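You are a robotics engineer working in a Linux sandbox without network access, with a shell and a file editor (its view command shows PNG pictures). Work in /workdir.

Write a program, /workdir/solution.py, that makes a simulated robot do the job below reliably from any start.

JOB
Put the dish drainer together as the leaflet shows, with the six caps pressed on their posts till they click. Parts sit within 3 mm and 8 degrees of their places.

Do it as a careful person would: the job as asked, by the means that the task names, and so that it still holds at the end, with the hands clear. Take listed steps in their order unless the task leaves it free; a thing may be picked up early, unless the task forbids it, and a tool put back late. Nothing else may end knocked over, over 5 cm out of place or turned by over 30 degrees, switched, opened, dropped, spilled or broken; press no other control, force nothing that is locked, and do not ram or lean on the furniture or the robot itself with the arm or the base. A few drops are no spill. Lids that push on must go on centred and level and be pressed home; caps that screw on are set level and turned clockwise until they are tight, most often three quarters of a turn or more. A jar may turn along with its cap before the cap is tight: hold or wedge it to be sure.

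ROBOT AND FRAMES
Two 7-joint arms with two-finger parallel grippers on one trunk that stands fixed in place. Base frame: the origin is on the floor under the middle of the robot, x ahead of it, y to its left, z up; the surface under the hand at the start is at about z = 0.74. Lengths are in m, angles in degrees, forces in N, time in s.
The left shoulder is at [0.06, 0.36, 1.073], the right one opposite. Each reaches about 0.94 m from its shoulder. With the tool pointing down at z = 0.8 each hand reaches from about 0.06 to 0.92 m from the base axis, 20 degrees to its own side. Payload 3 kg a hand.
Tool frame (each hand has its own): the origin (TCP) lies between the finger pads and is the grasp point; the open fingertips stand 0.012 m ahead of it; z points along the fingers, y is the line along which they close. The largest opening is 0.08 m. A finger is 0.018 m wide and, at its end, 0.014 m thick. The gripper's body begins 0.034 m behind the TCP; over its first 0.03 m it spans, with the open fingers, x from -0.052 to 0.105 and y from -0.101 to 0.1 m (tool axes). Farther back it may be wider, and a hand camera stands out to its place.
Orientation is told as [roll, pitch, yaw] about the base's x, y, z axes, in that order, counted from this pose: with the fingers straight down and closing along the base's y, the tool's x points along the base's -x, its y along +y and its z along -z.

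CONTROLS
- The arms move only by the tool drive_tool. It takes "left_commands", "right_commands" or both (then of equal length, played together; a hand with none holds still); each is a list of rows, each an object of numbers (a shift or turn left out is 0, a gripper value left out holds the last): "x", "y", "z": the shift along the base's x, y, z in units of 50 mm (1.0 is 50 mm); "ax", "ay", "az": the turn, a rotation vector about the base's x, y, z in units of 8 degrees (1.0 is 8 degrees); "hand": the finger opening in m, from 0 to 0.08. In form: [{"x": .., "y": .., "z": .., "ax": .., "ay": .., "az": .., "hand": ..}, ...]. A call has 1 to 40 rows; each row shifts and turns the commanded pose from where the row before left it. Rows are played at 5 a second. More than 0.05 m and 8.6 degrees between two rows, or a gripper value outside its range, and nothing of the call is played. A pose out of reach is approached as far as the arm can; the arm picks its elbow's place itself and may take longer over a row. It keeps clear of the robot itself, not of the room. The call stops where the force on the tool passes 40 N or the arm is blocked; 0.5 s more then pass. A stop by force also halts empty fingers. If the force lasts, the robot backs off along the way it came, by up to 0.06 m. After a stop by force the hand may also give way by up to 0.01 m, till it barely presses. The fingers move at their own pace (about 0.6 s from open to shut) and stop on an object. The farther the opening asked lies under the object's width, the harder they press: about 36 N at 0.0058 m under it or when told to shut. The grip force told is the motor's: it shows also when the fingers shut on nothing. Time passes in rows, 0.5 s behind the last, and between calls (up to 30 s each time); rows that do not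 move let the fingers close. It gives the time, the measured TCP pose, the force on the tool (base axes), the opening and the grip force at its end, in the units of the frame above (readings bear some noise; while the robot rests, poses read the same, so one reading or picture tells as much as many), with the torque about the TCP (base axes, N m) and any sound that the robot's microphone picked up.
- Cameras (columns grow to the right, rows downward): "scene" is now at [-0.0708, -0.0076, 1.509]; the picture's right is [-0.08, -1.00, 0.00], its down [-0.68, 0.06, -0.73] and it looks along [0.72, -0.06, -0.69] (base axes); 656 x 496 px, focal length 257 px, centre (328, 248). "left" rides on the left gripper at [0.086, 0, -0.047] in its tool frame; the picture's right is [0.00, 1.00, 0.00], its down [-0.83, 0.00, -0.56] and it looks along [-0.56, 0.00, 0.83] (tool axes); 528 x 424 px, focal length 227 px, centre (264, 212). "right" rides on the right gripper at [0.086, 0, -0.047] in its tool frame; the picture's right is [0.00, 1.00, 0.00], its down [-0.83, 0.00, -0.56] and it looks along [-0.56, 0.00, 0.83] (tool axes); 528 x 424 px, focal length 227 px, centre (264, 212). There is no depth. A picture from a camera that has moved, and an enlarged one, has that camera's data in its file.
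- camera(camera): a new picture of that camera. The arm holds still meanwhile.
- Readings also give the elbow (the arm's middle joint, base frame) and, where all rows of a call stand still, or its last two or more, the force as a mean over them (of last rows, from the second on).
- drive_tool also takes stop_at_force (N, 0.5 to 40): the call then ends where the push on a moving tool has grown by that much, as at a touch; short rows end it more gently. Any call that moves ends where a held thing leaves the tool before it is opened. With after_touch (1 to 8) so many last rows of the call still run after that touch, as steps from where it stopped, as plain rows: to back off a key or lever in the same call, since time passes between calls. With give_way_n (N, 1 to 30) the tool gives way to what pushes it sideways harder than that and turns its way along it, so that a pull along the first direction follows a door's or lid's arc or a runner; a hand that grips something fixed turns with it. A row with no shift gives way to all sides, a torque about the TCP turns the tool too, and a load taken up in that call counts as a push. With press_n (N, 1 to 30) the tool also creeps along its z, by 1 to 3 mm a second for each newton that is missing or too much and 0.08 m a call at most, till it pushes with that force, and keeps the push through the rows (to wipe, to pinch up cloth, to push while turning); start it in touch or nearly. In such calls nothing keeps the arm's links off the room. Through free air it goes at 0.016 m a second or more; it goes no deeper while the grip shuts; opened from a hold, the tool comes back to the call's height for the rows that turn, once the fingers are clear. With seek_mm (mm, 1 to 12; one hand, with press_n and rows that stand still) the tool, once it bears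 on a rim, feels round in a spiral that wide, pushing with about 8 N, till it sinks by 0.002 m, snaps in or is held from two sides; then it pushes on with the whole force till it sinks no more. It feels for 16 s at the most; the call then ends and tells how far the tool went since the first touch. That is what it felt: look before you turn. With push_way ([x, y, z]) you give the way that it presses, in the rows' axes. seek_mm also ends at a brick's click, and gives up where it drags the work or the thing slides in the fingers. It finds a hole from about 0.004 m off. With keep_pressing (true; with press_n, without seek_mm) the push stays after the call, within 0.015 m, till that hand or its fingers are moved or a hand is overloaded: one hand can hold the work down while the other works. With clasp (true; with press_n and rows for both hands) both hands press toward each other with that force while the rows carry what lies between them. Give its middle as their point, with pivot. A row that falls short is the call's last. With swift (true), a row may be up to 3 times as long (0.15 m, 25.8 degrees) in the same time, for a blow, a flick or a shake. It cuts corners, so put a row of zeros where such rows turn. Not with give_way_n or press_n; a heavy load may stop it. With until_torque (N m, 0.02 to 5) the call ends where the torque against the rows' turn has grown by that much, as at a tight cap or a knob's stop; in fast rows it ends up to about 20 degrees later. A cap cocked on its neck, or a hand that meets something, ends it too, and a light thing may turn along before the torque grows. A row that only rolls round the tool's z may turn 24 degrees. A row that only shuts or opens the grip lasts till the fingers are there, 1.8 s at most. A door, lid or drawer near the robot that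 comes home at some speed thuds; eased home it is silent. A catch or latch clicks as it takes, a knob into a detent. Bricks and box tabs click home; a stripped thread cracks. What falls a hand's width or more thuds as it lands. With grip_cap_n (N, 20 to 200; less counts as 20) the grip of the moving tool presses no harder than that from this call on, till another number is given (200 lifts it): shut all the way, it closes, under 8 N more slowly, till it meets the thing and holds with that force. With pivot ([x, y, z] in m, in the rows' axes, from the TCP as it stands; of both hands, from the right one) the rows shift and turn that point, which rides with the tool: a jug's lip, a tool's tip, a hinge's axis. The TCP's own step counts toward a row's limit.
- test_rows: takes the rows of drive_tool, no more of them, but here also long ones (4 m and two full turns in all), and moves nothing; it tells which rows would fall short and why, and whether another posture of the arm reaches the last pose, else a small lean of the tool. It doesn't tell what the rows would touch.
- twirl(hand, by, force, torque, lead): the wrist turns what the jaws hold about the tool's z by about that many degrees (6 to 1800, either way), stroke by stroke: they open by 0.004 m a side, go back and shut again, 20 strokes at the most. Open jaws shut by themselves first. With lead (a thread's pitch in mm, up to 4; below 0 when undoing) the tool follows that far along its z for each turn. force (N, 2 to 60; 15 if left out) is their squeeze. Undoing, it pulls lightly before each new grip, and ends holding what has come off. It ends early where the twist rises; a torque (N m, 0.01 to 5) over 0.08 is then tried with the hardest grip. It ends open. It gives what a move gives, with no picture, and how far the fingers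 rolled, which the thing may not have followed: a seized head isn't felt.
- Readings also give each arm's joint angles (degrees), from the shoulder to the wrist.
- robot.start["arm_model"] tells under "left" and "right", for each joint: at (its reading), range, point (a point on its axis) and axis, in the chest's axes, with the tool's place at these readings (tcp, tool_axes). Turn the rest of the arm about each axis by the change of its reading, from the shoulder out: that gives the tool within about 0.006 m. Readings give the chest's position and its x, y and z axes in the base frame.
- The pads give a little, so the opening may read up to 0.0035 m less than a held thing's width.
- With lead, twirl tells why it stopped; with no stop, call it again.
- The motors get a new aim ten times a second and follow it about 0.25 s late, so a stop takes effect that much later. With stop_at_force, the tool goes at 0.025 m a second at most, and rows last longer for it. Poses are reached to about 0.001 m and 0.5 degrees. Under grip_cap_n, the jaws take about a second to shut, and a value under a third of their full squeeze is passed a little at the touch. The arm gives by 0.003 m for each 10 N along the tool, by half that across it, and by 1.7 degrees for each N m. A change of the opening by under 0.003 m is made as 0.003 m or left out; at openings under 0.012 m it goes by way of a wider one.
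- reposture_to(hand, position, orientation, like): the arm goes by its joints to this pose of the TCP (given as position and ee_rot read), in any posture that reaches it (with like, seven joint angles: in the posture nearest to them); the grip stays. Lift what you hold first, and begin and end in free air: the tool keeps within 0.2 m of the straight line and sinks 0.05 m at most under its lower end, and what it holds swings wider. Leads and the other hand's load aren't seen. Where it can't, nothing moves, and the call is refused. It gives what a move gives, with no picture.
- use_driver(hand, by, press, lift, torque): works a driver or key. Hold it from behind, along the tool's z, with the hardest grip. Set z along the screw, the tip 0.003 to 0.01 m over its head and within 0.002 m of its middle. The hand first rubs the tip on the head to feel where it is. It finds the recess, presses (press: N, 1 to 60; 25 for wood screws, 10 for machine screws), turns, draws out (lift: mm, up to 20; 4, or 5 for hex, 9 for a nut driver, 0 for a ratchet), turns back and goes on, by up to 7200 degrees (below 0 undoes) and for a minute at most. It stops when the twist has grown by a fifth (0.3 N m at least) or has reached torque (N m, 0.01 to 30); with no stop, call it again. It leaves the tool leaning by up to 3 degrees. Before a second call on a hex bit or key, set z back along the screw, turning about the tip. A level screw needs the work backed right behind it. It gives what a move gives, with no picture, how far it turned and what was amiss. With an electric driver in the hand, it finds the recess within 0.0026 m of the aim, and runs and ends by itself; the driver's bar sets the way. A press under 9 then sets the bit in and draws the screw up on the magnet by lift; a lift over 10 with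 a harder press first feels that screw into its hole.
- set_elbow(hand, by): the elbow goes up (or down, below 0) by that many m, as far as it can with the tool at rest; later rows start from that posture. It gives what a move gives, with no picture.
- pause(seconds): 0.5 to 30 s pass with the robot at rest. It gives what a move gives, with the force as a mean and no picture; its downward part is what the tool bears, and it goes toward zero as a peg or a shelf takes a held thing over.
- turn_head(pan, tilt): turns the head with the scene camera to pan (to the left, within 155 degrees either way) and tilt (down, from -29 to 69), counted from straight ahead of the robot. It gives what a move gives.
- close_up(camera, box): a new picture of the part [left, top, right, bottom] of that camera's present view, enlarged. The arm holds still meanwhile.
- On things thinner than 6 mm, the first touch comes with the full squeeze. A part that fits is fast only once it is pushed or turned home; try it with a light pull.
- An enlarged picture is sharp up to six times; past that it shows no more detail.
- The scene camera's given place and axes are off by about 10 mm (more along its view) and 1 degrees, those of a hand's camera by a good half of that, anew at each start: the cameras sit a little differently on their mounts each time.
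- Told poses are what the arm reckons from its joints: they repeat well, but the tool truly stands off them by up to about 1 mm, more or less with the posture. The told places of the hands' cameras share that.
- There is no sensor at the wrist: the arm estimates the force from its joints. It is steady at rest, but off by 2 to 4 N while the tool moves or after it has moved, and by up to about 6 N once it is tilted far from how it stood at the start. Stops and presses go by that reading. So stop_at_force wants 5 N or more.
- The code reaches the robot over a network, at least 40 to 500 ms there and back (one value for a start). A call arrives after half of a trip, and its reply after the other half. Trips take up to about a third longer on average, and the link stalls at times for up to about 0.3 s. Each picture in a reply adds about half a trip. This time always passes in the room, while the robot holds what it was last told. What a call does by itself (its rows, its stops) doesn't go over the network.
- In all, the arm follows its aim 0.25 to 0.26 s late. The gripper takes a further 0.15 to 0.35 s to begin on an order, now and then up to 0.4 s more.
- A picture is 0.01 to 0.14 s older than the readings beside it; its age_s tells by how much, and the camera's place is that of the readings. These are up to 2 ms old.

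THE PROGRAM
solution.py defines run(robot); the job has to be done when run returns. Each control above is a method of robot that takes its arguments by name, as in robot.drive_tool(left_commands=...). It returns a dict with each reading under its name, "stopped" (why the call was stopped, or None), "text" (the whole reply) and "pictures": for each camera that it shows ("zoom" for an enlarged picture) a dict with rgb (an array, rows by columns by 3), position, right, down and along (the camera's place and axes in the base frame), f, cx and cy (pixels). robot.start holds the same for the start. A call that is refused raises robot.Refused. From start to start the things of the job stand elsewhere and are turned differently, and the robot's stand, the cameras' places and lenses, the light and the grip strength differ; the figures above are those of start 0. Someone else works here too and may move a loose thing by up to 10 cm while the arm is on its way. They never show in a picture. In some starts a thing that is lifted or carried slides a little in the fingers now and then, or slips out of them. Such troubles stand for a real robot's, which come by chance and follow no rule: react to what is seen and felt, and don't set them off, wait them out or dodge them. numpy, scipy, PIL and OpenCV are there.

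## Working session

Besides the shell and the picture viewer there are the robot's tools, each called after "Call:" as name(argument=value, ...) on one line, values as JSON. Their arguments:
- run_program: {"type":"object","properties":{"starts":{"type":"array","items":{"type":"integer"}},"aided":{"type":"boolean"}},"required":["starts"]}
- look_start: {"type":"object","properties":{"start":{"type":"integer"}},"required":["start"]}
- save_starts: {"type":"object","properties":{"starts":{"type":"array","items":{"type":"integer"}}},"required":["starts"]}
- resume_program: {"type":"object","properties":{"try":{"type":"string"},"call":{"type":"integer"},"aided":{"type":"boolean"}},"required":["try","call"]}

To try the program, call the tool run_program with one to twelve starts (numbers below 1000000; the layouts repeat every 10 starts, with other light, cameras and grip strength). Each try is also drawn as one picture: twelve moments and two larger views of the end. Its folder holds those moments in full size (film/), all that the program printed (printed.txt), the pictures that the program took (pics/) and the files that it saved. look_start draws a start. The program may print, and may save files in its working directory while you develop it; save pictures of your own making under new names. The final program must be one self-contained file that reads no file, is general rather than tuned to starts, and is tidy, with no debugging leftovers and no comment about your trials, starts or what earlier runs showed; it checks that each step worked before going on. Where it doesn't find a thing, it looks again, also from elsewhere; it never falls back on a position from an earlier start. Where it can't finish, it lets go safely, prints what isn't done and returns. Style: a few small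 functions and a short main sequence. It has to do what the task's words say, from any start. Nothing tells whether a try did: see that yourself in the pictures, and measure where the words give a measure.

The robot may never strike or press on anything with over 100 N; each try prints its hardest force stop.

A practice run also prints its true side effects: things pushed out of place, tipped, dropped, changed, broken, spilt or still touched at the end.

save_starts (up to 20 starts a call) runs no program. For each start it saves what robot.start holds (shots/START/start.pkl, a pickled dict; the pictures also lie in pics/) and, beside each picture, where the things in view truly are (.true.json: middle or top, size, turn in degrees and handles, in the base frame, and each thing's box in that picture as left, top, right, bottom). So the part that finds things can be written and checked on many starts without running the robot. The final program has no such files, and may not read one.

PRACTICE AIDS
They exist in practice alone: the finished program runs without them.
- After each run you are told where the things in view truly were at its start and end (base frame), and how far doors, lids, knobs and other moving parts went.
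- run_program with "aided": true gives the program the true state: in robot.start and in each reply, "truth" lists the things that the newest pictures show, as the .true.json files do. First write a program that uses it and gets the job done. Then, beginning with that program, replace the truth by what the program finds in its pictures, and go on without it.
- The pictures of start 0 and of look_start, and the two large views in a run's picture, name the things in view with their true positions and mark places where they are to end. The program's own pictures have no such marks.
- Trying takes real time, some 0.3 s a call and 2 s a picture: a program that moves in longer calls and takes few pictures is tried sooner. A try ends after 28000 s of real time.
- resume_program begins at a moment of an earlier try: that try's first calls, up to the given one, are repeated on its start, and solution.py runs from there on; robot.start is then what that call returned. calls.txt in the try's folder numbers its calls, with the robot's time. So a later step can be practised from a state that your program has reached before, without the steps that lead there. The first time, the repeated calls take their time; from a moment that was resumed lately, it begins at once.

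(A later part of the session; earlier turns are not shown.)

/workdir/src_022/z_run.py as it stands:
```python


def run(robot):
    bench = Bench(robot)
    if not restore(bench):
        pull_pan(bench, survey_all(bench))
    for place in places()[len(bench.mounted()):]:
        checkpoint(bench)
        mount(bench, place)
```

```bash
cd /workdir; cat src/e_plan.py src/f_survey.py
```

```text
# ---------------------------------------------------------------- planning moves

class Bench:
    """The two arms and everything that has been found on the table."""

    def __init__(self, robot):
        self.left, self.right = Arm(robot, "left", 1), Arm(robot, "right", -1)
        self.arms, self.parts = (self.left, self.right), []
        self.fixed = np.zeros((1, 4))       # spheres for the parts' stands and the leaflet
        self.front = None                   # x of the table's front edge

    def all(self, *kinds):
        return [part for part in self.parts if part.kind in kinds]

    def loose(self, *kinds):
        return [part for part in self.all(*kinds) if part.place is None]

    def mounted(self):
        return [part for part in self.parts if part.place is not None]

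    def others(self, part):
        return [other for other in self.parts if other is not part and other.kind not in (MAT, PAN)]

    def obstacles(self, without=None):
        return np.vstack([self.fixed] + [part.body for part in self.parts if part is not without])

    @property
    def busy(self):
        """The arm that holds something, if any does."""
        return next((arm for arm in self.arms if arm.load), None)

    @property
    def pan(self):
        return self.all(PAN)[0]

    def set_pan(self, pose):
        shift = pose @ inv(self.pan.pose)
        for part in [self.pan, *self.mounted()]:
            part.pose = shift @ part.pose

    def floor(self, point):
        """The height of the pan's floor, the mat or the table under a point."""
        trays = [PAN_FLOOR if tray.kind is PAN else 0.004 for tray in self.all(PAN, MAT) if tray.spans(point)]
        return TABLE + 0.001 + max(trays, default=0.0)


@dataclass(eq=False)
class Goal:
    """Where a part may be let go: in its place, or, at a cost, on a free spot."""
    pose: np.ndarray
    drop: float
    cost: float = 0.0
    floor: float = TABLE


@dataclass(eq=False)
class Way:
    """How a hand takes a part or lets it go."""
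    cost: float
    arm: Arm
    tool: np.ndarray
    turn: np.ndarray        # a turn about its own z that leaves the part looking the same
    drop: float = 0.0       # it is let go so far above its goal
    goal: Goal = None


@dataclass(eq=False)
class Move:
    cost: float
    part: Part
    grip: Grip
    take: Way
    put: Way


@cache
def turns(period):
    return [frame(yaw=yaw) for yaw in range(0, 360, period or 15)]


def effort(arm, tool):
    """How awkward a tool pose is for the arm: 0 at best, endless if it is out of reach."""
    lean, spare = angle(tool[:3, 2], -UP), 0.003 if arm.load else 0.006
    if lean > 70 or not (arm.reaches(tool, spare) and arm.reaches(raised(tool, 0.07), spare)):
        return np.inf
    return 100 * max(0.035 - arm.spare_reach(tool), 0) + lean / 12 + abs(arm.wound(tool) + 10) / 100


def backed(tool, grip):
    """Where the hand goes before it rises from a part that it has let go."""
    return tool @ frame(z=-0.03 * grip.fallen)


def crowding(arm, tool, openings, obstacles, start=None):
    """How tight it is to move the jaws at a tool pose and to pass over it: 0 at best, endless if blocked."""
    start, room = tool if start is None else start, 0.008
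    rising = (raised(start, height) for height in (0.0, 0.012, 0.025, 0.045, 0.07))
    for pose, opening in [*product([tool], openings), *product(rising, openings[:1])]:
        room = min(room, arm.room(pose, opening, obstacles))
        if room < -0.001:
            return np.inf
    return 1000 * (0.008 - room) + 8000 * max(0.0015 - room, 0)


def cheapest(ways, tightness, limit):
    """The way that costs least with its effort and tightness added, if that is less than `limit`."""
    best = None
    for way in ways:
        way.cost += effort(way.arm, way.tool) if way.cost < limit else 0
    for way in sorted(ways, key=lambda way: way.cost):
        if way.cost < limit:
            way.cost += tightness(way.tool)
            if way.cost < limit:
                limit, best = way.cost, way
    return best


def crowding_to_take(arm, kind, grip, tool, obstacles):
    """Like `crowding`; a part that the jaws push along as they shut needs a free way, too."""
    cost = crowding(arm, tool, grip.shutting, obstacles)
    pushed = (body_at(kind, tool @ frame(y=-left) @ inv(grip.pose)) for left in (0, grip.slide / 2))
    return np.inf if cost < np.inf and grip.slide and gap(np.vstack(list(pushed)), obstacles) < -0.001 else cost


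def way_to_take(arm, part, grip, obstacles, limit=np.inf):
    ways = [Way(0.0, arm, part.pose @ turn @ grip.start, turn) for turn in turns(360 if grip.fallen else part.kind.period)]
    return cheapest(ways, lambda tool: crowding_to_take(arm, part.kind, grip, tool, obstacles), limit)


def way_to_put(arm, kind, grip, grasp, goals, obstacles, limit=np.inf):
    """The best way to let a part go at one of the goals, with the tool at `grasp` on the part."""
    best = None
    for goal in (goal for goal in goals if goal.cost < limit and (goal.cost or not (kind is CAP and grip.fallen))):
        level = [turn for turn in turns(kind.period) if abs(goal.pose[2] @ turn @ grasp[:, 1]) < 0.8
                 and goal.pose[2] @ turn @ grasp[:, 2] < -0.3]
        ways = [Way(goal.cost + 100 * drop, arm, raised(goal.pose @ turn @ grasp, drop), turn, drop, goal)
                for turn, drop in product(level, np.linspace(0, goal.drop, 4 if goal.drop else 1))]
        best = cheapest([way for way in ways if fingertips(way.tool, grip.loose) > goal.floor],
                        lambda tool: crowding(arm, tool, [grip.loose], obstacles, backed(tool, grip)), limit) or best
        limit = best.cost if best else limit
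    return best


def closings(handle, pose):
    """The nearly level directions along which the jaws can close on a handle."""
    axis = pose[:3, :3] @ handle.axis
    if not handle.rod:
        return [axis, -axis] if abs(axis[2]) < 0.5 else []
    if abs(axis[2]) < 0.97:
        return unit(np.cross([axis, -axis], UP))
    return unit(np.cross(axis, circle(8)))


def grips_for(bench, part):
    """The usual grips for a part that stands; for one that lies, grips from above on its handles."""
    if tilt(part.pose) < (12 if part.kind is CAP else 30):
        return sorted(part.kind.grips, key=lambda grip: grip.cost)
    grips = []
    for rank, handle in enumerate(part.kind.handles):
        centre, opening = apply(part.pose, handle.centre), handle.width + 0.014
        for closing, pitch in product(closings(handle, part.pose), (-24, -12, 0, 15, 30, 36, 42)):
            level, down = frame(*centre), unit(closing * closing[2] - UP)
            level[:3, :3] = np.column_stack([np.cross(closing, down), closing, down])
            tool = level @ frame(pitch=pitch)
            lift = max(bench.floor(centre) + 0.0003 - fingertips(tool, opening), 0)
            if lift < 0.0135 and crowding(bench.left, raised(tool, lift), [opening], part.body) < np.inf:
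                grips.append(Grip(inv(part.pose) @ raised(tool, lift), handle.width, opening, rank / 2 + 300 * lift, fallen=True))
    return sorted(grips, key=lambda grip: grip.cost)


def free_spots(bench, part):
    """A few roomy spots on the table between the mats' outer edges, the ones near the pan first."""
    pan, spots = bench.pan, []
    right, left = sorted(mat.middle[1] for mat in bench.all(MAT))
    flat = np.array(list(product(bench.front + np.arange(0.07, 0.36, 0.015), np.arange(right - 0.09, left + 0.09, 0.015), [TABLE])))
    room = cKDTree(bench.obstacles(part)[:, :2]).query(flat[:, :2])[0]
    merit = np.minimum(room, 0.09) - 0.1 * norm(flat - pan.middle, axis=1) - 0.3 * np.maximum(flat[:, 0] - bench.front - 0.2, 0)
    merit -= part.rested * (norm(flat - part.middle, axis=1) < 0.07)
    for spot in flat[np.argsort(-merit)]:
        if len(spots) < 6 and not pan.spans(spot) and all(norm(spot - other) > 0.09 for other in spots):
            spots.append(spot)
    return spots


def rests_for(bench, part):
    """Goals at which a part may be set down for a new grip, best with its top toward the nearer arm."""
    kind, obstacles, goals = part.kind, bench.obstacles(part), []
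    for (rank, (pitch, roll)), (far, spot) in product(enumerate(kind.rests), enumerate(free_spots(bench, part))):
        arm, attitude, floor = bench.arms[int(spot[1] < 0)], frame(pitch=pitch, roll=roll), bench.floor(spot)
        toward = bearing(arm.shoulder - spot) - bearing(attitude[:3, 2])
        for yaw, cost in ((toward + 45 * arm.side, 12), (toward + 180, 24)) if pitch or roll else ((0, 12),):
            body = body_at(kind, frame(yaw=yaw) @ attitude)
            pose = frame(*spot[:2] - body[:, :2].mean(0), floor + 0.002 - (body[:, 2] - body[:, 3]).min(), yaw) @ attitude
            if gap(body_at(kind, pose), obstacles) > 0.008:
                drop = 0.06 if kind in RAILS and rank else 0.009
                goals.append(Goal(pose, drop, cost + 15 * rank + far + 60 * (kind.hidden > 0), floor))
    return sorted(goals, key=lambda goal: goal.cost)


def plan(bench, part, goals, obstacles, limit=np.inf):
    """The best move, if one costs less than `limit`, that takes a part to one of the goals."""
    best = None
    for grip, arm in product(grips_for(bench, part), bench.arms):
        if grip.cost < limit and norm(part.middle - arm.shoulder) < 0.98:
            take = way_to_take(arm, part, grip, obstacles, limit - grip.cost)
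            put = take and way_to_put(arm, part.kind, grip, grip.pose, goals, obstacles, limit - grip.cost - take.cost)
            if put:
                limit = grip.cost + take.cost + put.cost
                best = Move(limit, part, grip, take, put)
    return best


def easiest(bench, parts, goal):
    """The easiest move that brings one of these parts to a goal or nearer to it, as the robot confirms."""
    for _ in range(12):
        best = None
        for part in parts:
            may_rest = part.rested < 4 and (part.stray or part.kind.hidden < 0)
            goals = [goal] + (rests_for(bench, part) if may_rest else [])
            best = plan(bench, part, goals, bench.obstacles(part), best.cost if best else np.inf) or best
        if best is None or confirmed(bench, best.take.arm, best.take.tool, best.put.tool):
            return best
    return None


def swing(arm, start, goal):
    """Poses from one to another, turning the way that the last joint allows."""
    turn = arm.side * (arm.wound(goal) - arm.wound(start))
    turn += (heading(goal) - heading(start) - turn + 180) % 360 - 180
    unturned = goal.copy()
    unturned[:3, :3] = (frame(yaw=-turn) @ goal)[:3, :3]
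    leaning = norm(step_between(start, unturned)[1])
    poses = []
    for share in np.linspace(0, 1, int(max(distance(start, goal) / 0.02, abs(turn) / 7, leaning / 7)) + 2):
        pose = between(start, unturned, share)
        pose[:3, :3] = (frame(yaw=share * turn) @ pose)[:3, :3]
        poses.append(pose)
    return poses


def free(arm, tool, obstacles):
    if arm.load:
        body = body_at(arm.load.kind, tool @ arm.hold)
        if gap(body, obstacles) < 0.012 or body[:, 2].min() < TABLE + 0.025:
            return False
    return arm.room(tool, max(arm.opening, arm.width), obstacles) > 0.012


def make_room(bench, arm):
    other = bench.arms[arm is bench.left]
    if distance(other.aim, other.home) > 0.02:
        travel(bench, other, other.home)


def confirmed(bench, arm, *tools):
    """Asks the robot whether the arm gets to these tool poses in turn; one that it doesn't is noted."""
    make_room(bench, arm)
    path = [arm.aim]
    for tool in tools:
        over = raised(tool, 0.06)
        path += [*swing(arm, path[-1], over)[4::4], over, tool, over]
        if not arm.could_drive(path):
            arm.refused.append(tool)
            return False
    return True


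def travel(bench, arm, goal):
    """Straight up, across at the lowest height that is clear, and straight down to the goal."""
    if goal is not arm.home:
        make_room(bench, arm)
    obstacles, direct = bench.obstacles(arm.load), swing(arm, arm.aim, goal)
    for height in min(arm.aim[2, 3], goal[2, 3]) + np.arange(0, 0.25, 0.015):
        path = [raised(pose, max(height - pose[2, 3], 0)) for pose in direct]
        if all(free(arm, pose, obstacles) for pose in path):
            break
    if not arm.drive(*path[:-1:2], path[-1], goal):
        if not arm.load or arm.holding():
            arm.refused.append(goal)
        raise Trouble(f"the {arm.name} arm did not get where it was sent")


def viewpoints(bench, arm, point, reach, angles):
    """Tool poses that the arm can take to look at a point from `reach` away, at these (yaw, pitch)."""
    poses = []
    for yaw, pitch in angles:
        camera = hand(yaw=yaw, pitch=pitch) @ MOUNT
        tool = hand(*point - camera[:3, 3] - reach * camera[:3, 2], yaw, pitch)
        farther = (frame(*-back * camera[:3, 2]) @ tool for back in np.arange(0, 0.2, 0.01))
        poses += [tool for tool in farther if tool[2, 3] > TABLE + 0.15 and arm.reaches(tool, 0.015)
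                  and arm.room(tool, 0.08, bench.obstacles()) > 0.02][:1]
    return poses


def tour(bench, arm, point, reach, angles, around=None, count=None):
    """Up to `count` pictures of a point from several sides, enlarged `around` some points if given."""
    views, arm.opening = [], 0.08
    for tool in viewpoints(bench, arm, np.asarray(point), reach, angles)[:count]:
        travel(bench, arm, tool)
        views.append(arm.look(around))
    if not views:
        raise Trouble(f"the {arm.name} arm finds no place to look from")
    return views


# ---------------------------------------------------------------- the first look round

SLIGHT = np.arange(-9, 10, 3)


def usual_yaws(kind):
    if not kind.period:
        return [0]
    return range(0, 180, 10) if kind is HOLDER else SLIGHT + 90 * (kind is HOOP)


def collect(bench, views, wanted, centre, half, yaws=usual_yaws):
    """Adds what is still missing of the wanted {kind: number}; true if nothing is missing then."""
    for kind, count in wanted.items():
        missing = count - len(bench.all(kind))
        if missing > 0:
            others = bench.all(MAT) if kind is MAT else bench.others(None)
            bench.parts += find(views, kind, centre, half, yaws(kind), missing, others)
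    return all(len(bench.all(kind)) >= count for kind, count in wanted.items())


def survey(bench, arm, views, wanted, centre, half):
    """Finds the wanted parts; where these views don't show them all, it looks from elsewhere."""
    if collect(bench, views, wanted, centre, half):
        return
    for x, y, yaw in ((-0.05, 0.1, -30), (-0.05, -0.1, 30), (0.05, 0, 0)):
        views = tour(bench, arm, np.r_[centre[:2], TABLE] + (x, y, 0), 0.33, [(yaw, 0)])
        if collect(bench, views, wanted, centre, half) or collect(bench, views, wanted, centre, half + 0.1, all_yaws):
            return
    raise Trouble("not found: " + ", ".join(k.name for k, count in wanted.items() if len(bench.all(k)) < count))


def table_edge(bench, arm, views, guess):
    """A point on the edge of the table that is near a guess, whose x points inward."""
    points, way = along([(0, -0.12, 0), (0, 0.12, 0)], 0.008)
    rows = edge_rows(points, way, X, 1, 0, WOOD)
    shifts = np.outer(np.arange(-0.08, 0.08, 0.002), guess[:3, 0])
    for angles in ((0, 25), (20 * arm.side, 0), (-20 * arm.side, 10)):
        views = views or tour(bench, arm, guess[:3, 3], 0.26, [angles])
        score, pose = search(views, lambda eye: rows, [guess @ frame(yaw=yaw) for yaw in SLIGHT], shifts, 0.004)[0]
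        if score > 0.25:
            return pose[:3, 3]
        views = []
    raise Trouble("the table's edge is not found")


def survey_side(bench, arm, landmarks, wanted):
    """Calibrates one hand's camera on the landmarks of its side, then finds the other parts there."""
    guess = np.array([0.72, 0.33 * arm.side, TABLE])
    views = tour(bench, arm, guess, 0.36, [(0, 0)])
    survey(bench, arm, views, landmarks, guess, 0.28)
    parts = sorted(bench.all(*landmarks), key=lambda part: part.pose[0, 3])[:3]
    middle = np.mean([part.middle for part in parts], axis=0)
    if arm is bench.right:
        arm.wall = table_edge(bench, arm, views, frame(middle[0] + 0.1, middle[1] - 0.2, TABLE, 90))[1] - 0.016
    angles = [(-90, 35), (-90, 0), (-45, 0), (0, 20), (0, -15), (45, 0), (80, 20)]
    views = tour(bench, arm, middle, 0.22, [(yaw * arm.side, pitch) for yaw, pitch in angles])
    calibrate(arm, views, parts)
    bench.parts = [part for part in bench.parts if part.kind not in landmarks or part in parts]
    centre = (middle[0] + 0.08, middle[1] + 0.04 * (arm is bench.right), TABLE)
    views = views[3:4] + tour(bench, arm, centre, 0.33, [(-25, 0), (20, 0)])
    survey(bench, arm, views, landmarks | wanted, centre, 0.26)


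def keep_out(bench, middle):
    """Spheres for the stands that the parts wait in, and for the leaflet behind the pan."""
    feet = np.vstack([part.body[part.kind.body[:, 2] < part.kind.hidden - 0.001] for part in bench.parts])
    leaflet = [balls(middle + [(0.26, -0.2, z), (0.26, 0.2, z)], 0.04) for z in np.arange(0.03, 0.3, 0.05)]
    return np.vstack([np.c_[feet[:, :3], np.minimum(feet[:, 3] + 0.002, 0.007)], *leaflet])


def survey_all(bench):
    """Finds every part and the table's front edge."""
    for arm in bench.arms:
        arm.drive(arm.home)
    survey_side(bench, bench.right, {HOOP: 6}, {CAP: 6, MAT: 1})
    survey_side(bench, bench.left, {PLATE_RAIL: 2, CUP_RAIL: 1}, {PEG: 3, HOLDER: 1, DIVIDER: 1, MAT: 2})
    middle = np.mean([mat.middle for mat in bench.all(MAT)], axis=0)
    survey(bench, bench.left, tour(bench, bench.left, middle, 0.26, [(-40, 0), (0, 0)]), {PAN: 1}, middle, 0.15)
    bench.fixed = keep_out(bench, middle)
    bench.front = table_edge(bench, bench.left, [], frame(middle[0] - 0.2, middle[1], TABLE))[0]
```

```bash
cd /workdir; cat src/g_handle.py src/z_run.py
```

```text
# ---------------------------------------------------------------- keeping track

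def in_sight(bench, part, shape, others=None):
    """A shape in a part's frame, without what the other parts near it hide."""
    spheres = [body_at(other.kind, inv(part.pose) @ other.pose) + (0, 0, 0, 0.003 * other.held)
               for other in others or bench.others(part) if distance(other.pose, part.pose) < 0.22]
    return unhidden(shape, np.vstack([np.zeros((0, 4)), *spheres]))


def drainer(bench):
    """The edges of the pan and of the rails on it, in the pan's frame."""
    pan = bench.pan
    rails = [rail for rail in bench.mounted() if rail.kind in RAILS]
    return joined(in_sight(bench, pan, joined(PAN.shape, PAN.outline)),
                  *(moved(in_sight(bench, rail, rail.shape), inv(pan.pose) @ rail.pose) for rail in rails))


def follow_pan(bench, views):
    """Measures the drainer again; it lies loose on the table."""
    pan = bench.pan
    pose, sure = snap(views, drainer(bench), pan.pose, (2, 2, 0.3, 0, 0, 0.5))
    log('  pan', views[0].id, desc(inv(pan.pose) @ pose), round(sure, 2))
    if sure > 0.17:
        bench.set_pan(pose)
    elif not pan.checked:
        raise Trouble("the pan is not where it was", pan)


def follow_mat(bench, views, point):
    """Notes it if the mat under a point has been shoved."""
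    for mat in bench.all(MAT):
        if mat.spans(point):
            pose, sure = settle(views, mat, mat.pose)
            mat.pose = pose if sure > max(0.6, support(views, mat.shape, mat.pose) + 0.2) else mat.pose


def follow(bench, part, views):
    """Measures a loose part again, and what stands close to it."""
    pose, sure = near_guess(views, part)
    log('  follow', [v.id for v in views], desc(inv(part.pose) @ pose), round(sure, 2))
    if sure < (0.2 if part.checked else 0.7 if part.kind in RAILS else 0.45):
        raise Trouble(f"the {part.kind.name} is not where it was", part)
    part.pose = pose
    for other in bench.others(part):
        if other.place is None and not other.checked and distance(other.pose, views[0].tool) < 0.18 and gone(views, other):
            raise Trouble(f"the {other.kind.name} is not where it was", other)
    for other in bench.loose(MAT, HOOP, CAP, PEG):
        if other is not part and gap(other.body, part.body) < 0.06:
            pose, sure = fit(views, other.shape, other.pose, np.minimum(other.freedom, (2, 2, 0.3, 0.5, 0.5, 0.5)))
            other.pose = pose if sure > 0.5 else other.pose


def look_round(bench, part, reach, around=None):
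    """Pictures of where a part was from several sides, without the known parts of its colour."""
    nearer = bench.arms[int(part.middle[1] < 0)]
    arm = bench.arms[nearer is bench.left] if nearer.load else nearer
    angles = [(-45, 0), (0, 25), (45, 0), (-90, 10), (90, 10), (0, 0), (-25, -15), (25, -15), (0, -30)]
    views = tour(bench, arm, part.middle, reach, angles, around, 4)
    for view, other in product(views, bench.others(part)):
        if other.kind.colour == part.kind.colour and not other.held:
            view.cover(other.body + (0, 0, 0, 0.002))
    return views


def relocate_pan(bench):
    pan = bench.pan
    yaws = heading(pan.pose) + np.arange(-32, 33, 4)
    found = find(look_round(bench, pan, 0.3), replace(PAN, shape=drainer(bench)), pan.middle, 0.13, yaws)
    log('  relocate pan', [desc(inv(pan.pose) @ f.pose) for f in found])
    if not found:
        raise Trouble("the pan is not to be found")
    bench.set_pan(found[0].pose)


def relocate(bench, part):
    """Looks for a part round where it was last seen, then farther off; one that isn't found is given up."""
    part.stray, last = True, part.pose
    for half in (0.14, 0.14, 0.3):
        part.pose = last
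        views = look_round(bench, part, 0.15 + 0.8 * half)
        follow_mat(bench, views, part.middle)
        part.pose, sure = find_stray(views, part, half)
        log('  relocate', part.kind.name, [v.id for v in views], desc(last), desc(part.pose), round(sure, 2))
        if sure > 0.25:
            views = look_round(bench, part, 0.2, part.body)
            part.pose, sure = find_stray(views, part, 0.02 + part.kind.size / 2)
            log('  closer', [v.id for v in views], desc(part.pose), round(sure, 2))
            if sure > 0.4:
                return
    bench.parts.remove(part)


def find_missing(bench):
    for part in sorted(bench.parts, key=lambda part: part.kind is not PAN):
        if part.missing:
            relocate_pan(bench) if part.kind is PAN else relocate(bench, part)
            part.missing, part.checked = False, True


# ---------------------------------------------------------------- handling one part

@dataclass(eq=False)
class Place:
    kind: Kind
    pose: np.ndarray    # in the pan's frame
    seat: object        # the edges, in the pan's frame, that tell best where it is
    after: tuple = RAILS
    steps: int = 30     # so many more steps may be spent on it

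    def goal(self, bench):
        return Goal(bench.pan.pose @ self.pose, self.kind.drop)


def touch_down(arm, tool, force=10):
    """Moves gently to a tool pose; true if it gets there or nearly so."""
    return arm.drive(tool, stop_at_force=force) or distance(arm.pose, tool) < 0.003


def pick(bench, move):
    arm, grip, part, name = move.take.arm, move.grip, move.part, move.part.kind.name
    part.pose = part.pose @ move.take.turn
    arm.opening = grip.opening
    travel(bench, arm, raised(part.pose @ grip.start, 0.05))
    views = [arm.look()]
    follow(bench, part, views)
    tool = part.pose @ grip.start
    if grip.fallen:
        tool = raised(tool, fingertips(move.take.tool, grip.opening) - fingertips(tool, grip.opening))
    if crowding_to_take(arm, part.kind, grip, tool, bench.obstacles(part)) > move.take.cost + 10:
        raise Trouble(f"the {name} is too tight to take this way")
    if not (arm.drive(raised(tool, 0.022)) and touch_down(arm, tool)):
        arm.refused.append(tool)
        raise Trouble(f"the fingers met something at the {name}", part)
    views.append(arm.look(part.body))
    part.pose = fit(views, part.shape, part.pose, part.freedom, reach=0.002)[0]
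    offset, sure = inv(arm.pose) @ part.pose @ grip.pose, support(views[1:], part.shape, part.pose)
    log('  grasp', views[-1].id, desc(offset), round(sure, 2))
    if sure < 0.15 and not part.checked:
        raise Trouble(f"the {name} is not between the fingers", part)
    arm.fingers(0.0)
    pitch = Rotation.from_matrix(offset[:3, :3]).as_rotvec()[1]
    arm.load, arm.grip, arm.source, arm.jams, part.held, part.checked = part, grip, arm.aim, 0, True, False
    arm.hold = twist([offset[0, 3], 0, offset[2, 3], 0, pitch, 0]) @ inv(grip.pose)
    log('  width', arm.width)
    if not arm.holding():
        raise Trouble(f"the fingers missed the {name}")
    if not arm.drive(raised(arm.aim, max(part.kind.hidden, 0) + 0.008), pace=0.006):
        raise Trouble(f"the {name} did not come up")


def measure_hold(arm, views):
    """Measures how the part sits in the fingers; it may have slid or turned between the pads."""
    shape, known = arm.load.kind.shape, arm.pose @ arm.hold
    give, swivel = 3 if arm.grip.fallen else 1, 5 if arm.load.kind is DIVIDER else 1
    tight, sure = fit(views, shape, known, (0.3, 1, 0.02, 1, 0.5, swivel), arm.pose)
    turned = [arm.pose @ frame(pitch=pitch) @ arm.hold for pitch in range(-15, 16, 3)]
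    slid = search(views, shape, turned, grid(0.012, 0.0015) @ arm.pose[:3, [0, 2, 1]].T, 0.0015)[0][1]
    loose, also = max((fit(views, shape, start, (2, 1, 2, give, 2, max(give, swivel)), arm.pose) for start in (known, slid)),
                      key=lambda entry: entry[1])
    log('  hold', desc(inv(arm.pose) @ tight @ inv(arm.hold)), round(sure, 2), 'loose',
        desc(inv(arm.pose) @ loose @ inv(tight) @ arm.pose), round(also, 2))
    arm.load.pose = loose if also > sure + 0.08 else tight
    arm.hold = inv(arm.pose) @ arm.load.pose


def sight(bench, arm, place):
    """Measures the place and the part in the fingers together; gives the place's pose."""
    part, pan = arm.load, bench.pan
    views = [arm.look()]
    part.pose = arm.pose @ arm.hold
    follow_pan(bench, views)
    goal, low = pan.pose @ place.pose, part.kind.body[part.kind.body[:, 2] < 0.02, :3]
    views.append(arm.look(np.vstack([apply(pose, low) for pose in (goal, part.pose)])))
    measure_hold(arm, views)
    seat, sure = fit(views, in_sight(bench, pan, place.seat, [part]), pan.pose, (0.5, 0.5, 0.02, 0, 0, 0.1), goal, 0.0015)
    log('  seat', [v.id for v in views], desc(inv(goal) @ seat @ place.pose), round(sure, 2))
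    return seat @ place.pose


def lower(arm, tool, lead):
    """Lowers the hand to a tool pose as long as the part yields; tells how far short it ends."""
    for _ in range(3):
        before = arm.pose[2, 3] - tool[2, 3]
        arrived = arm.drive(at_height(arm.aim, tool[2, 3] - 0.001), pace=0.002 if lead < 0.03 else 0.004, stop_at_force=10)
        short = arm.pose[2, 3] - tool[2, 3]
        log('  short', round(short * 1e3, 1), (arm.pose[:2, 3] - tool[:2, 3]) * 1e3, force(arm))
        if arrived or short < 0.002 or short > min(before, lead) - 0.001:
            break
    return short


def insert(bench, arm, place, way):
    """Brings the held part over its place and lowers it in, feeling round for the hole."""
    part, lead, grip = arm.load, place.kind.lead, arm.grip
    travel(bench, arm, raised(way.tool, lead + 0.008 - way.drop))
    for shift in [(0, 0, 0), (0, 0, 0), *0.0013 * circle(6)]:
        if not arm.holding():
            raise Trouble(f"the {part.kind.name} has slipped out")
        tool = sight(bench, arm, place) @ frame(*shift) @ way.turn @ inv(arm.hold)
        log('  correct', desc(inv(raised(tool, lead + 0.008)) @ arm.aim))
        end = raised(tool, way.drop)
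        if effort(arm, end) + crowding(arm, end, [grip.loose], bench.obstacles(part), backed(end, grip)) > way.cost + 25:
            raise Trouble(f"the {part.kind.name} has slid in the fingers")
        arm.drive(raised(tool, lead + 0.004))
        if lower(arm, end, lead - way.drop) < np.clip(lead - way.drop - 0.004, 0.002, 0.016):
            return
        arm.drive(raised(tool, lead + 0.008), pace=0.006)
    arm.jams += 1
    raise Trouble(f"the {part.kind.name} does not go in")


def press(arm, depth):
    """Pushes down step by step until something snaps."""
    for _ in range(round(depth / 0.002)):
        if arm.snapped or not arm.drive(raised(arm.aim, -0.002)):
            break
        log('   press', round(arm.pose[2, 3] * 1e3, 1), force(arm))


def release(arm):
    """Lets the part go and lifts the hand clear of it; where it ends up has still to be seen."""
    part, grip = arm.load, arm.grip
    arm.drive(at_height(arm.aim, arm.pose[2, 3]))
    arm.fingers(grip.loose)
    part.pose, part.held, part.missing, arm.load = arm.pose @ arm.hold, False, True, None
    back = backed(arm.aim, grip)
    arm.drive(back, at_height(back, max(part.body[:, 2].max() + 0.035, back[2, 3] + 0.03)), pace=0.012)


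def inspect(bench, arm, part, place):
    """Measures a part that has been let go in its place."""
    views = [arm.look()]
    part.pose = place.goal(bench).pose
    follow_pan(bench, views)
    views.append(arm.look(part.body))
    goal, shape, lean = place.goal(bench).pose, in_sight(bench, part, above(part.kind.shape, part.kind.hidden)), part.kind not in RAILS
    low = fit(views, shape, goal, (0.5, 0.5, 0.5, lean, lean, 0.5), reach=0.002)
    high = search(views, shape, [goal], np.outer(np.arange(0.002, part.kind.lead + 0.002, 0.001), UP), 0.001)[0][1]
    high = fit(views, shape, high, (0.5, 0.5, 2, 2, 2, 1), reach=0.002)
    part.pose, sure = high if high[1] > low[1] + 0.08 else low
    log('  inspect', [v.id for v in views], desc(inv(goal) @ low[0]), round(low[1], 2), desc(inv(goal) @ high[0]), round(high[1], 2))
    part.missing = sure < (0.35 if part.kind in RAILS else 0.45) or not seated(part, goal)


def seated(part, goal):
    offset = inv(goal) @ part.pose
    x, y, z = apply(offset, (0, 0, part.kind.height / 2)) - (0, 0, part.kind.height / 2)
    turned = part.kind.period and abs(offset[1, 1]) < np.cos(np.radians(6))
    return np.hypot(x, y) < 0.003 and -0.004 < z < 0.0025 and tilt(offset) < 8 and not turned


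def set_down(bench, arm, tool):
    travel(bench, arm, raised(tool, 0.025))
    touch_down(arm, tool, 7)
    if tool is arm.source:
        arm.refused.append(tool)
    arm.load.rested += 1
    release(arm)


def deliver(bench, arm, place):
    """Puts the held part into its place or, if this grip is not good for that, down on a free spot or back."""
    part, direct = arm.load, place.goal(bench)
    goals = [direct] * (part.kind is place.kind and arm.jams < 2 and place.steps > 3) + rests_for(bench, part)
    way = way_to_put(arm, part.kind, arm.grip, inv(arm.hold), goals, bench.obstacles(part))
    if way: log('  way', round(way.cost, 1), way.goal.cost, round(way.drop, 3), tdesc(way.tool))
    if way is None or way.goal is not direct:
        return set_down(bench, arm, way.tool if way else arm.source)
    arm.snapped = False
    insert(bench, arm, place, way)
    if part.kind is CAP:
        press(arm, 0.014)
        part.snapped = arm.snapped
    release(arm)
    inspect(bench, arm, part, place)


def press_home(bench, cap):
    """Presses a cap that sits on its post but has not snapped, with the shut fingertips."""
    touches = [Grip(hand(0, 0, CAP.height + tip_depth(pitch), 0, pitch), 0.0, 0.001) for pitch in (0, -15, 15, -30, 30)]
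    ways = [way_to_take(arm, cap, touch, bench.obstacles(cap)) for arm, touch in product(bench.arms, touches)]
    way = min(filter(None, ways), key=lambda way: way.cost, default=None)
    if way:
        arm = way.arm
        arm.opening, arm.snapped = 0.0, False
        travel(bench, arm, raised(way.tool, 0.02))
        arm.drive(raised(way.tool, -0.002), pace=0.002, stop_at_force=8)
        press(arm, 0.014)
        cap.snapped = arm.snapped
        arm.drive(raised(way.tool, 0.04))


def slide_clear(bench, rail, goal):
    """Slides a rail under the fingertips to where it can be taken; false if there is no such place."""
    arm, obstacles = bench.left, bench.obstacles(rail)
    rail.pose = rail.pose @ frame(yaw=180 * (abs(heading(rail.pose)) > 90))
    touches = [hand(0, y, 0.014 + tip_depth(pitch), 0, pitch) for pitch in (-20, -12, 0) for y in (0, 0.012, 0.025)]
    touch = max(touches, key=lambda touch: arm.room(rail.pose @ touch, 0.06, obstacles))
    for shift in (-0.07, -0.05, -0.03, 0.03, 0.05):
        swept = np.vstack([body_at(rail.kind, rail.pose @ frame(x)) for x in np.linspace(0, shift, 8)[1:]])
        if gap(swept, obstacles) > 0.001 and plan(bench, replace(rail, pose=rail.pose @ frame(shift)), [goal], obstacles):
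            break
    else:
        return False
    log('slide', shift, tdesc(touch), arm.room(rail.pose @ touch, 0.06, obstacles))
    arm.opening = 0.06
    travel(bench, arm, raised(rail.pose @ touch, 0.04))
    follow(bench, rail, [arm.look()])
    arm.drive(raised(rail.pose @ touch, 0.005))
    arm.drive(raised(rail.pose @ touch, -0.002), pace=0.002)
    rail.pose = rail.pose @ frame(shift)
    arm.drive(raised(rail.pose @ touch, -0.002), pace=0.006, press_n=8, push_way=[0, 0, -1])
    arm.drive(raised(arm.aim, 0.06))
    follow(bench, rail, [arm.look()])
    return True


def fetch(bench, place):
    """Takes up a part for this place, first one that lies on the drainer; false if none can be got at."""
    parts, goal = sorted(bench.loose(place.kind), key=lambda part: part.middle[0]), place.goal(bench)
    move = easiest(bench, [part for part in parts if bench.pan.spans(part.middle)], goal) or easiest(bench, parts, goal)
    if place.kind in RAILS and (move is None or move.cost > 20):
        if any(tilt(rail.pose) < 10 and not bench.pan.spans(rail.middle) and slide_clear(bench, rail, goal) for rail in parts):
            return True
    if move:
        log(place.kind.name, move.take.arm.name, 'call', _calls[0], 'cost', round(move.cost, 1), move.put.goal.cost, tdesc(move.take.tool), move.grip.opening, move.grip.slide, 'put', tdesc(move.put.tool))
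        pick(bench, move)
    else: log('NO WAY', place.kind.name)
    return move is not None


def pull_pan(bench):
    """Draws the pan to the table's front, where both arms reach all of it."""
    arm, pan = bench.left, bench.pan
    hook = hand(-0.091, 0.005, 0.011 + tip_depth(-15), 0, -15)
    inside = frame(0.008) @ hook
    arm.opening = 0.05
    travel(bench, arm, raised(pan.pose @ inside, 0.05))
    follow_pan(bench, [arm.look()])
    if not (arm.drive(raised(pan.pose @ inside, 0.015)) and touch_down(arm, pan.pose @ inside)):
        raise Trouble("the fingers met something in the pan", pan)
    pan.pose = frame(bench.front + 0.10, *pan.pose[1:3, 3], heading(pan.pose))
    arm.drive(pan.pose @ hook, pace=0.008)
    arm.drive(arm.aim @ inv(hook) @ inside, raised(arm.aim @ inv(hook) @ inside, 0.06), pace=0.015)
    pose, sure = near_guess(tour(bench, arm, pan.middle, 0.24, [(-30, 10)]), pan)
    log('pulled', desc(inv(pan.pose) @ pose), sure)
    if sure < 0.5:
        raise Trouble("the pan has not come along", pan)
    pan.pose = pose


def recover(bench, trouble):
    """Gets the hands clear after a trouble and notes what may have moved."""
    if trouble.part:
        trouble.part.missing = True
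    for arm in bench.arms:
        if arm.load and not arm.holding():
            part, arm.load = arm.load, None
            part.pose, part.held, part.missing = arm.pose @ arm.hold, False, True
            part.pose = raised(part.pose, bench.floor(part.middle) + 0.015 - part.middle[2])
            arm.fingers(min(arm.width + 0.012, 0.08))
        if arm.aim[2, 3] < TABLE + 0.17:
            arm.drive(at_height(arm.aim, TABLE + 0.17), pace=0.015)


# ---------------------------------------------------------------- the job

def places():
    """All places, in the leaflet's order."""
    rails = [Place(kind, frame(x, RAIL_Y, SHOULDER), PAN.shape, ()) for kind, x in zip((PLATE_RAIL, PLATE_RAIL, CUP_RAIL), RAIL_X)]
    rear, middle, front = (moved(place.kind.shape, place.pose) for place in rails)
    return [*rails,
            *(Place(CAP, frame(x, y, RAIL_TOP), pin(x, y, RAIL_TOP)) for x, y in POSTS),
            *(Place(HOOP, frame(RAIL_X[0] / 2, RAIL_Y + y, RAIL_TOP - 0.012), joined(rear, middle)) for y in HOOP_Y),
            *(Place(PEG, frame(RAIL_X[2], RAIL_Y + y, RAIL_TOP - 0.012), front) for y in PEG_Y),
            Place(HOLDER, frame(*SOCKET, PAN_FLOOR), PAN.shape),
            Place(DIVIDER, frame(*SOCKET, PAN_FLOOR + 0.003), moved(HOLDER.shape, frame(*SOCKET, PAN_FLOOR)), (HOLDER,))]


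def secure(bench, part, place):
    """Finishes a part that has been seen to sit in its place."""
    if part.kind is CAP and not part.snapped:
        press_home(bench, part)
    part.pose, part.place, part.stray = place.goal(bench).pose, place.pose, False
    bench.pan.checked = False
    for arm in bench.arms:
        arm.refused.clear()


def mount(bench, place):
    """Brings a part to this place, getting over troubles on the way; false if that can't be done now."""
    while place.steps > 0:
        try:
            find_missing(bench)
            sitting = [part for part in bench.loose(place.kind) if seated(part, place.goal(bench).pose)]
            if bench.busy:
                deliver(bench, bench.busy, place)
            elif sitting:
                secure(bench, sitting[0], place)
                return True
            elif not bench.mounted() and bench.pan.pose[0, 3] > bench.front + 0.125:
                pull_pan(bench)
            elif place.steps < 6 or not fetch(bench, place):
                break
        except Trouble as trouble:
            log('TROUBLE', trouble, 'call', _calls[0])
            recover(bench, trouble)
        place.steps -= 1
    return False


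def assemble(bench, todo):
    """Fills the places in their order; one that can't be filled now is tried again after the next."""
    while todo:
        checkpoint(bench, todo)
        ready = (place for place in todo if not any(other.kind in place.after for other in todo))
        done = next((place for place in ready if mount(bench, place)), None)
        if done is None:
            return
        todo.remove(done)


def clear_hands(bench):
    """Sets down what is still held and takes both hands away from the drainer."""
    for arm in bench.arms:
        if arm.load:
            arm.drive(at_height(arm.aim, TABLE), stop_at_force=6)
            release(arm)
        try:
            travel(bench, arm, arm.home)
        except Trouble as trouble:
            print(f"Hands not clear: {trouble}.")


def run(robot):
    bench, todo = Bench(robot), places()
    try:
        if not restore(bench, todo):
            survey_all(bench)
        assemble(bench, todo)
    except (Trouble, robot.Refused) as trouble:
        print(f"Stopped: {trouble}.")
    clear_hands(bench)
    undone = [f"{place.kind.name} not put in" for place in todo]
    undone += ["cap has not clicked" for part in bench.mounted() if part.kind is CAP and not part.snapped]
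    print("Not done: " + ", ".join(undone) + "." if undone else "The dish drainer is put together.")
```

```bash
cd /workdir; cat dev/stub.py dev/bench.py dev/hooks.py dev/key.sh dev/show.py; cat dev/t23.py | head -60
```

```text
import sys,types,pickle,glob,json,time,numpy as np,cv2
exec(''.join(open(f).read() for f in sorted(glob.glob('/workdir/src/[a-z]_*.py'))),globals())
np.set_printoptions(precision=2,suppress=True,linewidth=180)
def mkarm(cal=(0,)*6,w=.08):
    c=np.array(cal)*1e-3
    return types.SimpleNamespace(mount=MOUNT@twist(np.r_[c[:3],-c[3:]]),width=w,name='x')
exec(open('/workdir/dev/draw.py').read(),globals())
KINDS={k.name:k for k in (PLATE_RAIL,CUP_RAIL,CAP,HOOP,PEG,HOLDER,DIVIDER,PAN,MAT)}
def load(run):
    run=glob.glob(f'/workdir/runs/{run}*')[0] if not run.startswith('/') else run
    return pickle.load(open(run+'/log.pkl','rb'))
def getview(L,i,final=True):
    d=dict(L['views'][i]); d['rgb']=cv2.imdecode(np.frombuffer(d['png'],np.uint8),1)
    arm=types.SimpleNamespace(mount=L['mounts'][d['hand']=='right'] if final else d['mount'],width=d['width'],name=d['hand'])
    v=View(d,arm); v.d=d; return v
def getparts(entries): return [Part(KINDS[e[0]],e[1],e[2]) for e in entries]
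def tdesc(p): return desc(p@np.diag([-1.,1,-1,1]))
def dots(v,shape,pose,k=2):
    im=overlay(v,[],k)[::-1,::-1].copy(); rows=v.edges_of(shape,pose); pts,pl,su=v.trace(rows,.0008); m,px=misses(v,pts,pl)
    for u,s_,mm,p_ in zip(v.pixels(pts),su,m,px): cv2.circle(im,(int(u[0]*k),int(u[1]*k)),2,(0,255,0) if s_>.5 and abs(mm)<max(.0005,.8*p_) else (0,0,255) if s_<.5 else (255,0,0),-1)
    return im[::-1,::-1]
exec(open('/workdir/dev/stub.py').read())
def log(*a): pass
def mkbench(L,parts=None):
    st=pickle.load(open('/workdir/shots/0/start.pkl','rb')); b=Bench(types.SimpleNamespace(start=st)); b.right.wall=L.get('wall',-.65)
    b.parts=getparts([v for v in L['views'] if any(p[0]=='pan' for p in v['parts'])][0]['parts'])
    b.fixed=keep_out(b,np.mean([m.middle for m in b.all(MAT)],axis=0)); b.parts=getparts(parts or L['parts']); b.front=L.get('front') or b.pan.pose[0,3]-.105
    return b
def state(L,n): return [s for s in L['states'] if sum(p[2] is not None for p in s['parts'])==n][0]
def at(run,n):
    L=load(run); return mkbench(L,[(e[0],np.array(e[1]),None if e[2] is None else np.array(e[2])) for e in state(L,n)['parts']])
confirmed=lambda *a: True
def said(m): return m and f"{m.take.arm.name} c{m.cost:.1f} take{m.take.cost:.1f} rest{m.put.goal.cost} {tdesc(m.take.tool).round()} put {tdesc(m.put.tool).round()} drop{m.put.drop:.3f} o{m.grip.opening:.3f} s{m.grip.slide:.3f}"
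def why(arm,pose,opening,b,skip):
    out=[]
    for name,o in [(p.kind.name,p.body) for p in b.parts if p is not skip]+[('fixed',b.fixed)]:
        local=apply(inv(pose),o[:,:3]); boxes=np.vstack([PALM,finger_boxes(opening)])
        d=norm(np.maximum(np.maximum(boxes[:,0]-local[:,None],local[:,None]-boxes[:,1]),0),axis=2)-o[:,3:]
        out.append((round(d.min()*1e3,1),name,int(d.min(0).argmin())))
    w=arm.wrist(pose); _,r,low=apply(pose,PALM_CORNERS).min(0)
    out+= [(round((low-TABLE-.006)*1e3,1),'table',0),(round((r-arm.wall)*1e3,1),'wall',0),(round((w[1]-.08-arm.wall)*1e3,1),'wristwall',0)]
    o=min(out); return f"{o[0]} {o[1]}{o[2]} reach {arm.spare_reach(pose):.3f} w {arm.wound(pose):.0f}"
def lay(b,kind,A,xy):
    body=body_at(kind,A); return frame(*(xy-body[:,:2].mean(0)),b.floor(np.r_[xy,0])-(body[:,2]-body[:,3]).min())@A
import warnings; warnings.simplefilter('ignore')


# ================================================================ dev hooks
import pickle as _pickle, time as _time, traceback as _tb, types as _types
np.set_printoptions(precision=2, suppress=True, linewidth=200)
def desc(p): return np.r_[p[:3,3]*1e3,Rotation.from_matrix(p[:3,:3]).as_euler('xyz',degrees=True)]
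def tdesc(p): return desc(p@np.diag([-1.,1,-1,1]))
_LOG={'views':[],'states':[]}
_calls=[0]
import sys,io; _OUT=io.StringIO()
class _Spy:
    def __init__(s,r): s._r=r; s.start=r.start; s.Refused=r.Refused
    def __getattr__(s,n):
        f=getattr(s._r,n)
        def g(**k):
            _calls[0]+=1
            r=f(**k)
            if r.get('stopped'): print('   call',_calls[0],'t',r.get('clock'),'STOP',str(r['stopped'])[:150])
            t=r['text'].lower()
            for w in ('click','thud','crack','sound','heard'):
                if w in t: i=t.index(w); print('   call',_calls[0],'SOUND',r.get('heard')); break
            return r
        return g
_vinit=View.__init__
def _vi(s,picture,arm):
    _vinit(s,picture,arm); s.id=len(_LOG['views'])
    d={k:v for k,v in picture.items() if k!='rgb'}; d['png']=cv2.imencode('.png',picture['rgb'])[1].tobytes()
    d.update(hand=arm.name,width=arm.width,mount=arm.mount,call=_calls[0],hold=arm.hold if arm.load else None,
             parts=[(p.kind.name,p.pose,p.place,p is arm.load) for p in _B[0].parts])
    _LOG['views'].append(d)
View.__init__=_vi
_B=[None]
_binit=Bench.__init__
def _bi(s,robot): _binit(s,robot); _B[0]=s
Bench.__init__=_bi
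_cal=calibrate
def calibrate(arm,views,parts):
    try: _cal(arm,views,parts)
    finally: print('cal',arm.name,[v.id for v in views],desc(inv(MOUNT)@arm.mount),np.array([[support([v],p.shape,p.pose) for p in parts] for v in views]).mean(1))
_run=run
def run(robot):
    t=_time.time(); _so=sys.stdout; sys.stdout=_OUT
    try: _run(_Spy(robot))
    except Exception: print(_tb.format_exc())
    finally:
        _LOG['parts']=[(p.kind.name,p.pose,p.place) for p in _B[0].parts]
        _LOG['fixed']=_B[0].fixed; _LOG['front']=_B[0].front; _LOG['mounts']=[a.mount for a in _B[0].arms]; _LOG['wall']=_B[0].right.wall
        _pickle.dump(_LOG,open('log.pkl','wb')); open('log.txt','w').write(_OUT.getvalue()); sys.stdout=_so; print('calls',_calls[0],'views',len(_LOG['views']),'real',round(_time.time()-t),'mounted',len(_B[0].mounted()),'troubles',_OUT.getvalue().count('TROUBLE'),_OUT.getvalue()[-70:].split('\n')[-2])
def log(*a): print(*a)
_RESUME=None
def checkpoint(bench,todo):
    if not bench.mounted(): return
    _LOG['states'].append(dict(call=_calls[0],fixed=bench.fixed.round(4).tolist(),front=float(bench.front),parts=[(p.kind.name,p.pose.tolist(),None if p.place is None else p.place.tolist(),p.stray) for p in bench.parts],
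        arms=[dict(mount=a.mount.tolist(),bias=a.bias.tolist(),aim=a.aim.tolist(),wall=float(a.wall),opening=float(a.opening)) for a in bench.arms]))
def restore(bench,todo):
    if _RESUME is None: return False
    K={k.name:k for k in (PLATE_RAIL,CUP_RAIL,CAP,HOOP,PEG,HOLDER,DIVIDER,PAN,MAT)}
    bench.parts=[Part(K[e[0]],np.array(e[1]),None if e[2] is None else np.array(e[2]),snapped=e[2] is not None,stray=len(e)>3 and e[3]) for e in _RESUME['parts']]
    bench.fixed=np.array(_RESUME['fixed']); bench.front=_RESUME['front']
    todo[:]=[pl for pl in todo if not any(np.allclose(pl.pose,p.place) for p in bench.mounted())]
    for a,d in zip(bench.arms,_RESUME['arms']):
        for k,v in d.items(): setattr(a,k,np.array(v) if isinstance(v,list) else v)
    bench.left.robot.start.setdefault('pictures',{})
    for h in ('left','right'): bench.left.robot.start['pictures'][h]=dict(f=226.8,rgb=np.zeros((424,528,3)))
    _calls[0]=_RESUME['call']
    return True
def force(arm): return arm.text[arm.text.index(arm.name+'_ft'):].split('\n')[0].split(':')[1]
#!/bin/bash
# key.sh RUN [from] [n]: condensed trouble log
grep -E "EMULATED|TROUBLE|NO WAY|closer|relocate pan|STOP|Traceback|Error|call [0-9]+ cost .* put \[.{25,40} -?[4-9][0-9]\.[0-9 ]* +-?[0-9.]+ *\]$|cost [0-9.]+ [1-9]" runs/$1*/log.txt | grep -v "changed by as much" | sed -E 's/([0-9])\.[0-9]*([] ])/\1\2/g; s/ +/ /g; s/\[ /[/g; s/ \]/]/g; s/did not get where it was sent/stopped/; s/stopped in row.*hand\): //;s/EMULATED //;s/TROUBLE the/T/' | grep -v "^T .* arm stopped" | uniq | tail -n +${2:-1} | head -${3:-40} | cut -c1-105
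# show.py RUN ids [cols] [raw] : overlays of the parts as known at the NEXT view
exec(open('/workdir/dev/stub.py').read())
L=load(sys.argv[1]); ims=[]; mode=sys.argv[4] if len(sys.argv)>4 else ''
for i in map(int,sys.argv[2].split(',')):
    v=getview(L,i); j=i+1
    while j<len(L['views']) and L['views'][j]['call']==L['views'][j-1]['call']+1: j+=1
    nxt=L['views'][j] if j<len(L['views']) and mode!='final' else None
    E=nxt['parts'] if nxt else L['parts']; items=[]
    for e in E:
        p=Part(KINDS[e[0]],e[1])
        if nxt and e[3] and v.d['hold'] is not None: p.pose=v.tool@nxt['hold']
        items.append((p.shape,p.pose))
    im=overlay(v,[] if mode=='raw' else items); cv2.putText(im,f"{i} c{v.d['call']}",(5,18),0,.6,(0,255,255),2); ims.append(im)
sheet(ims,int(sys.argv[3]) if len(sys.argv)>3 else 3)
exec(open('/workdir/dev/stub.py').read())
import re,collections
def shown(views, part):
    kind=part.kind
    core = apply(part.pose, thinned(kind.body[kind.body[:, 2] > kind.hidden, :3], 30))
    match, seen = np.sum([view.colour_at(core, kind.colour) for view in views], axis=(0, 2))
    return match/max(seen,1), seen/len(core)
st=collections.defaultdict(list)
for r in sorted(glob.glob('/workdir/runs/02[23]_*')):
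    if r.endswith('023_start37'): continue
    L=load(r); out=[]
    for m in re.finditer(r'follow \[(\d+)\]',open(r+'/log.txt').read()):
        i=int(m[1]); v=getview(L,i)
        for p in getparts(v.d['parts']):
            if p.place is None and p.kind not in (MAT,PAN) and norm(p.middle[:2]-v.tool[:2,3])<.16:
                a,s=shown([v],p)
                if s>.5:
                    st[p.kind.name].append(a)
                    if a<.45: out.append(f"{i}:{p.kind.name}{(p.middle[:2]*1e3).round()}{a:.2f}/{s:.1f}")
    print(r[-11:],' '.join(out))
for k,a in st.items(): print(k,len(a),np.percentile(a,[1,5,10,25,50]))
```

```bash
cd /workdir; cat dev/t17.py dev/t18.py; dev/key.sh 026_start45 0 200 | tail -30
```

```text
# t17.py RUN:ids[:half] ... : runs find_stray on logged relocate views
exec(open('/workdir/dev/stub.py').read())
ims=[]
for a in sys.argv[1:]:
    r,ids,name=a.split(':'); L=load(r); ids=list(map(int,ids.split(','))); vs=[getview(L,i) for i in ids]
    P=getparts(vs[0].d['parts']); c=vs[1].camera; aim=c[:3,3]+c[:3,2]*(.75-c[2,3])/c[2,2]
    part=min([p for p in P if name in p.kind.name and p.place is None],key=lambda p:norm(p.middle[:2]-aim[:2])); part.stray=True
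    for v,o in product(vs,P):
        if o is not part and o.kind.colour==part.kind.colour: v.cover(o.body+(0,0,0,.002))
    t=time.time(); print([len(c) for c in clouds(vs,part.kind.colour,part.middle,.14)],end=' ')
    pose,s=find_stray(vs,part,.14); print(a,desc(pose),round(s,2),round(time.time()-t,1))
    for v in vs[:2]:
        im=overlay(v,[(part.shape,pose)],2); c=np.clip((v.size-v.pixels(apply(pose,(0,0,part.kind.height/2))))*2,0,v.size*2).astype(int)
        im=cv2.copyMakeBorder(im,200,200,200,200,0); ims.append(im[c[1]+70:c[1]+330,c[0]+20:c[0]+380])
sheet(ims,4)
exec(open('/workdir/dev/bench.py').read())
for r in sys.argv[1:]:
    L=load(r); b=mkbench(L); n=len(b.mounted()); pl=places()[n]
    t=time.time(); m=easiest(b,b.loose(pl.kind),pl.goal(b)); print(r,n,pl.kind.name,said(m),round(time.time()-t,1))
T cap is not where it was call 169
 closer [62, 63, 64, 65] [755 -184 745 0 0 -1] 1.0
T divider is not where it was call 394
 closer [133, 134, 135, 136] [870 356 745 -0 0 -3] 0.29
 closer [141, 142, 143, 144] [869 357 745 0 0 -2] 0.33
 closer [149, 150, 151, 152] [870 357 745 0 0 -2] 0.33
NO WAY divider
```

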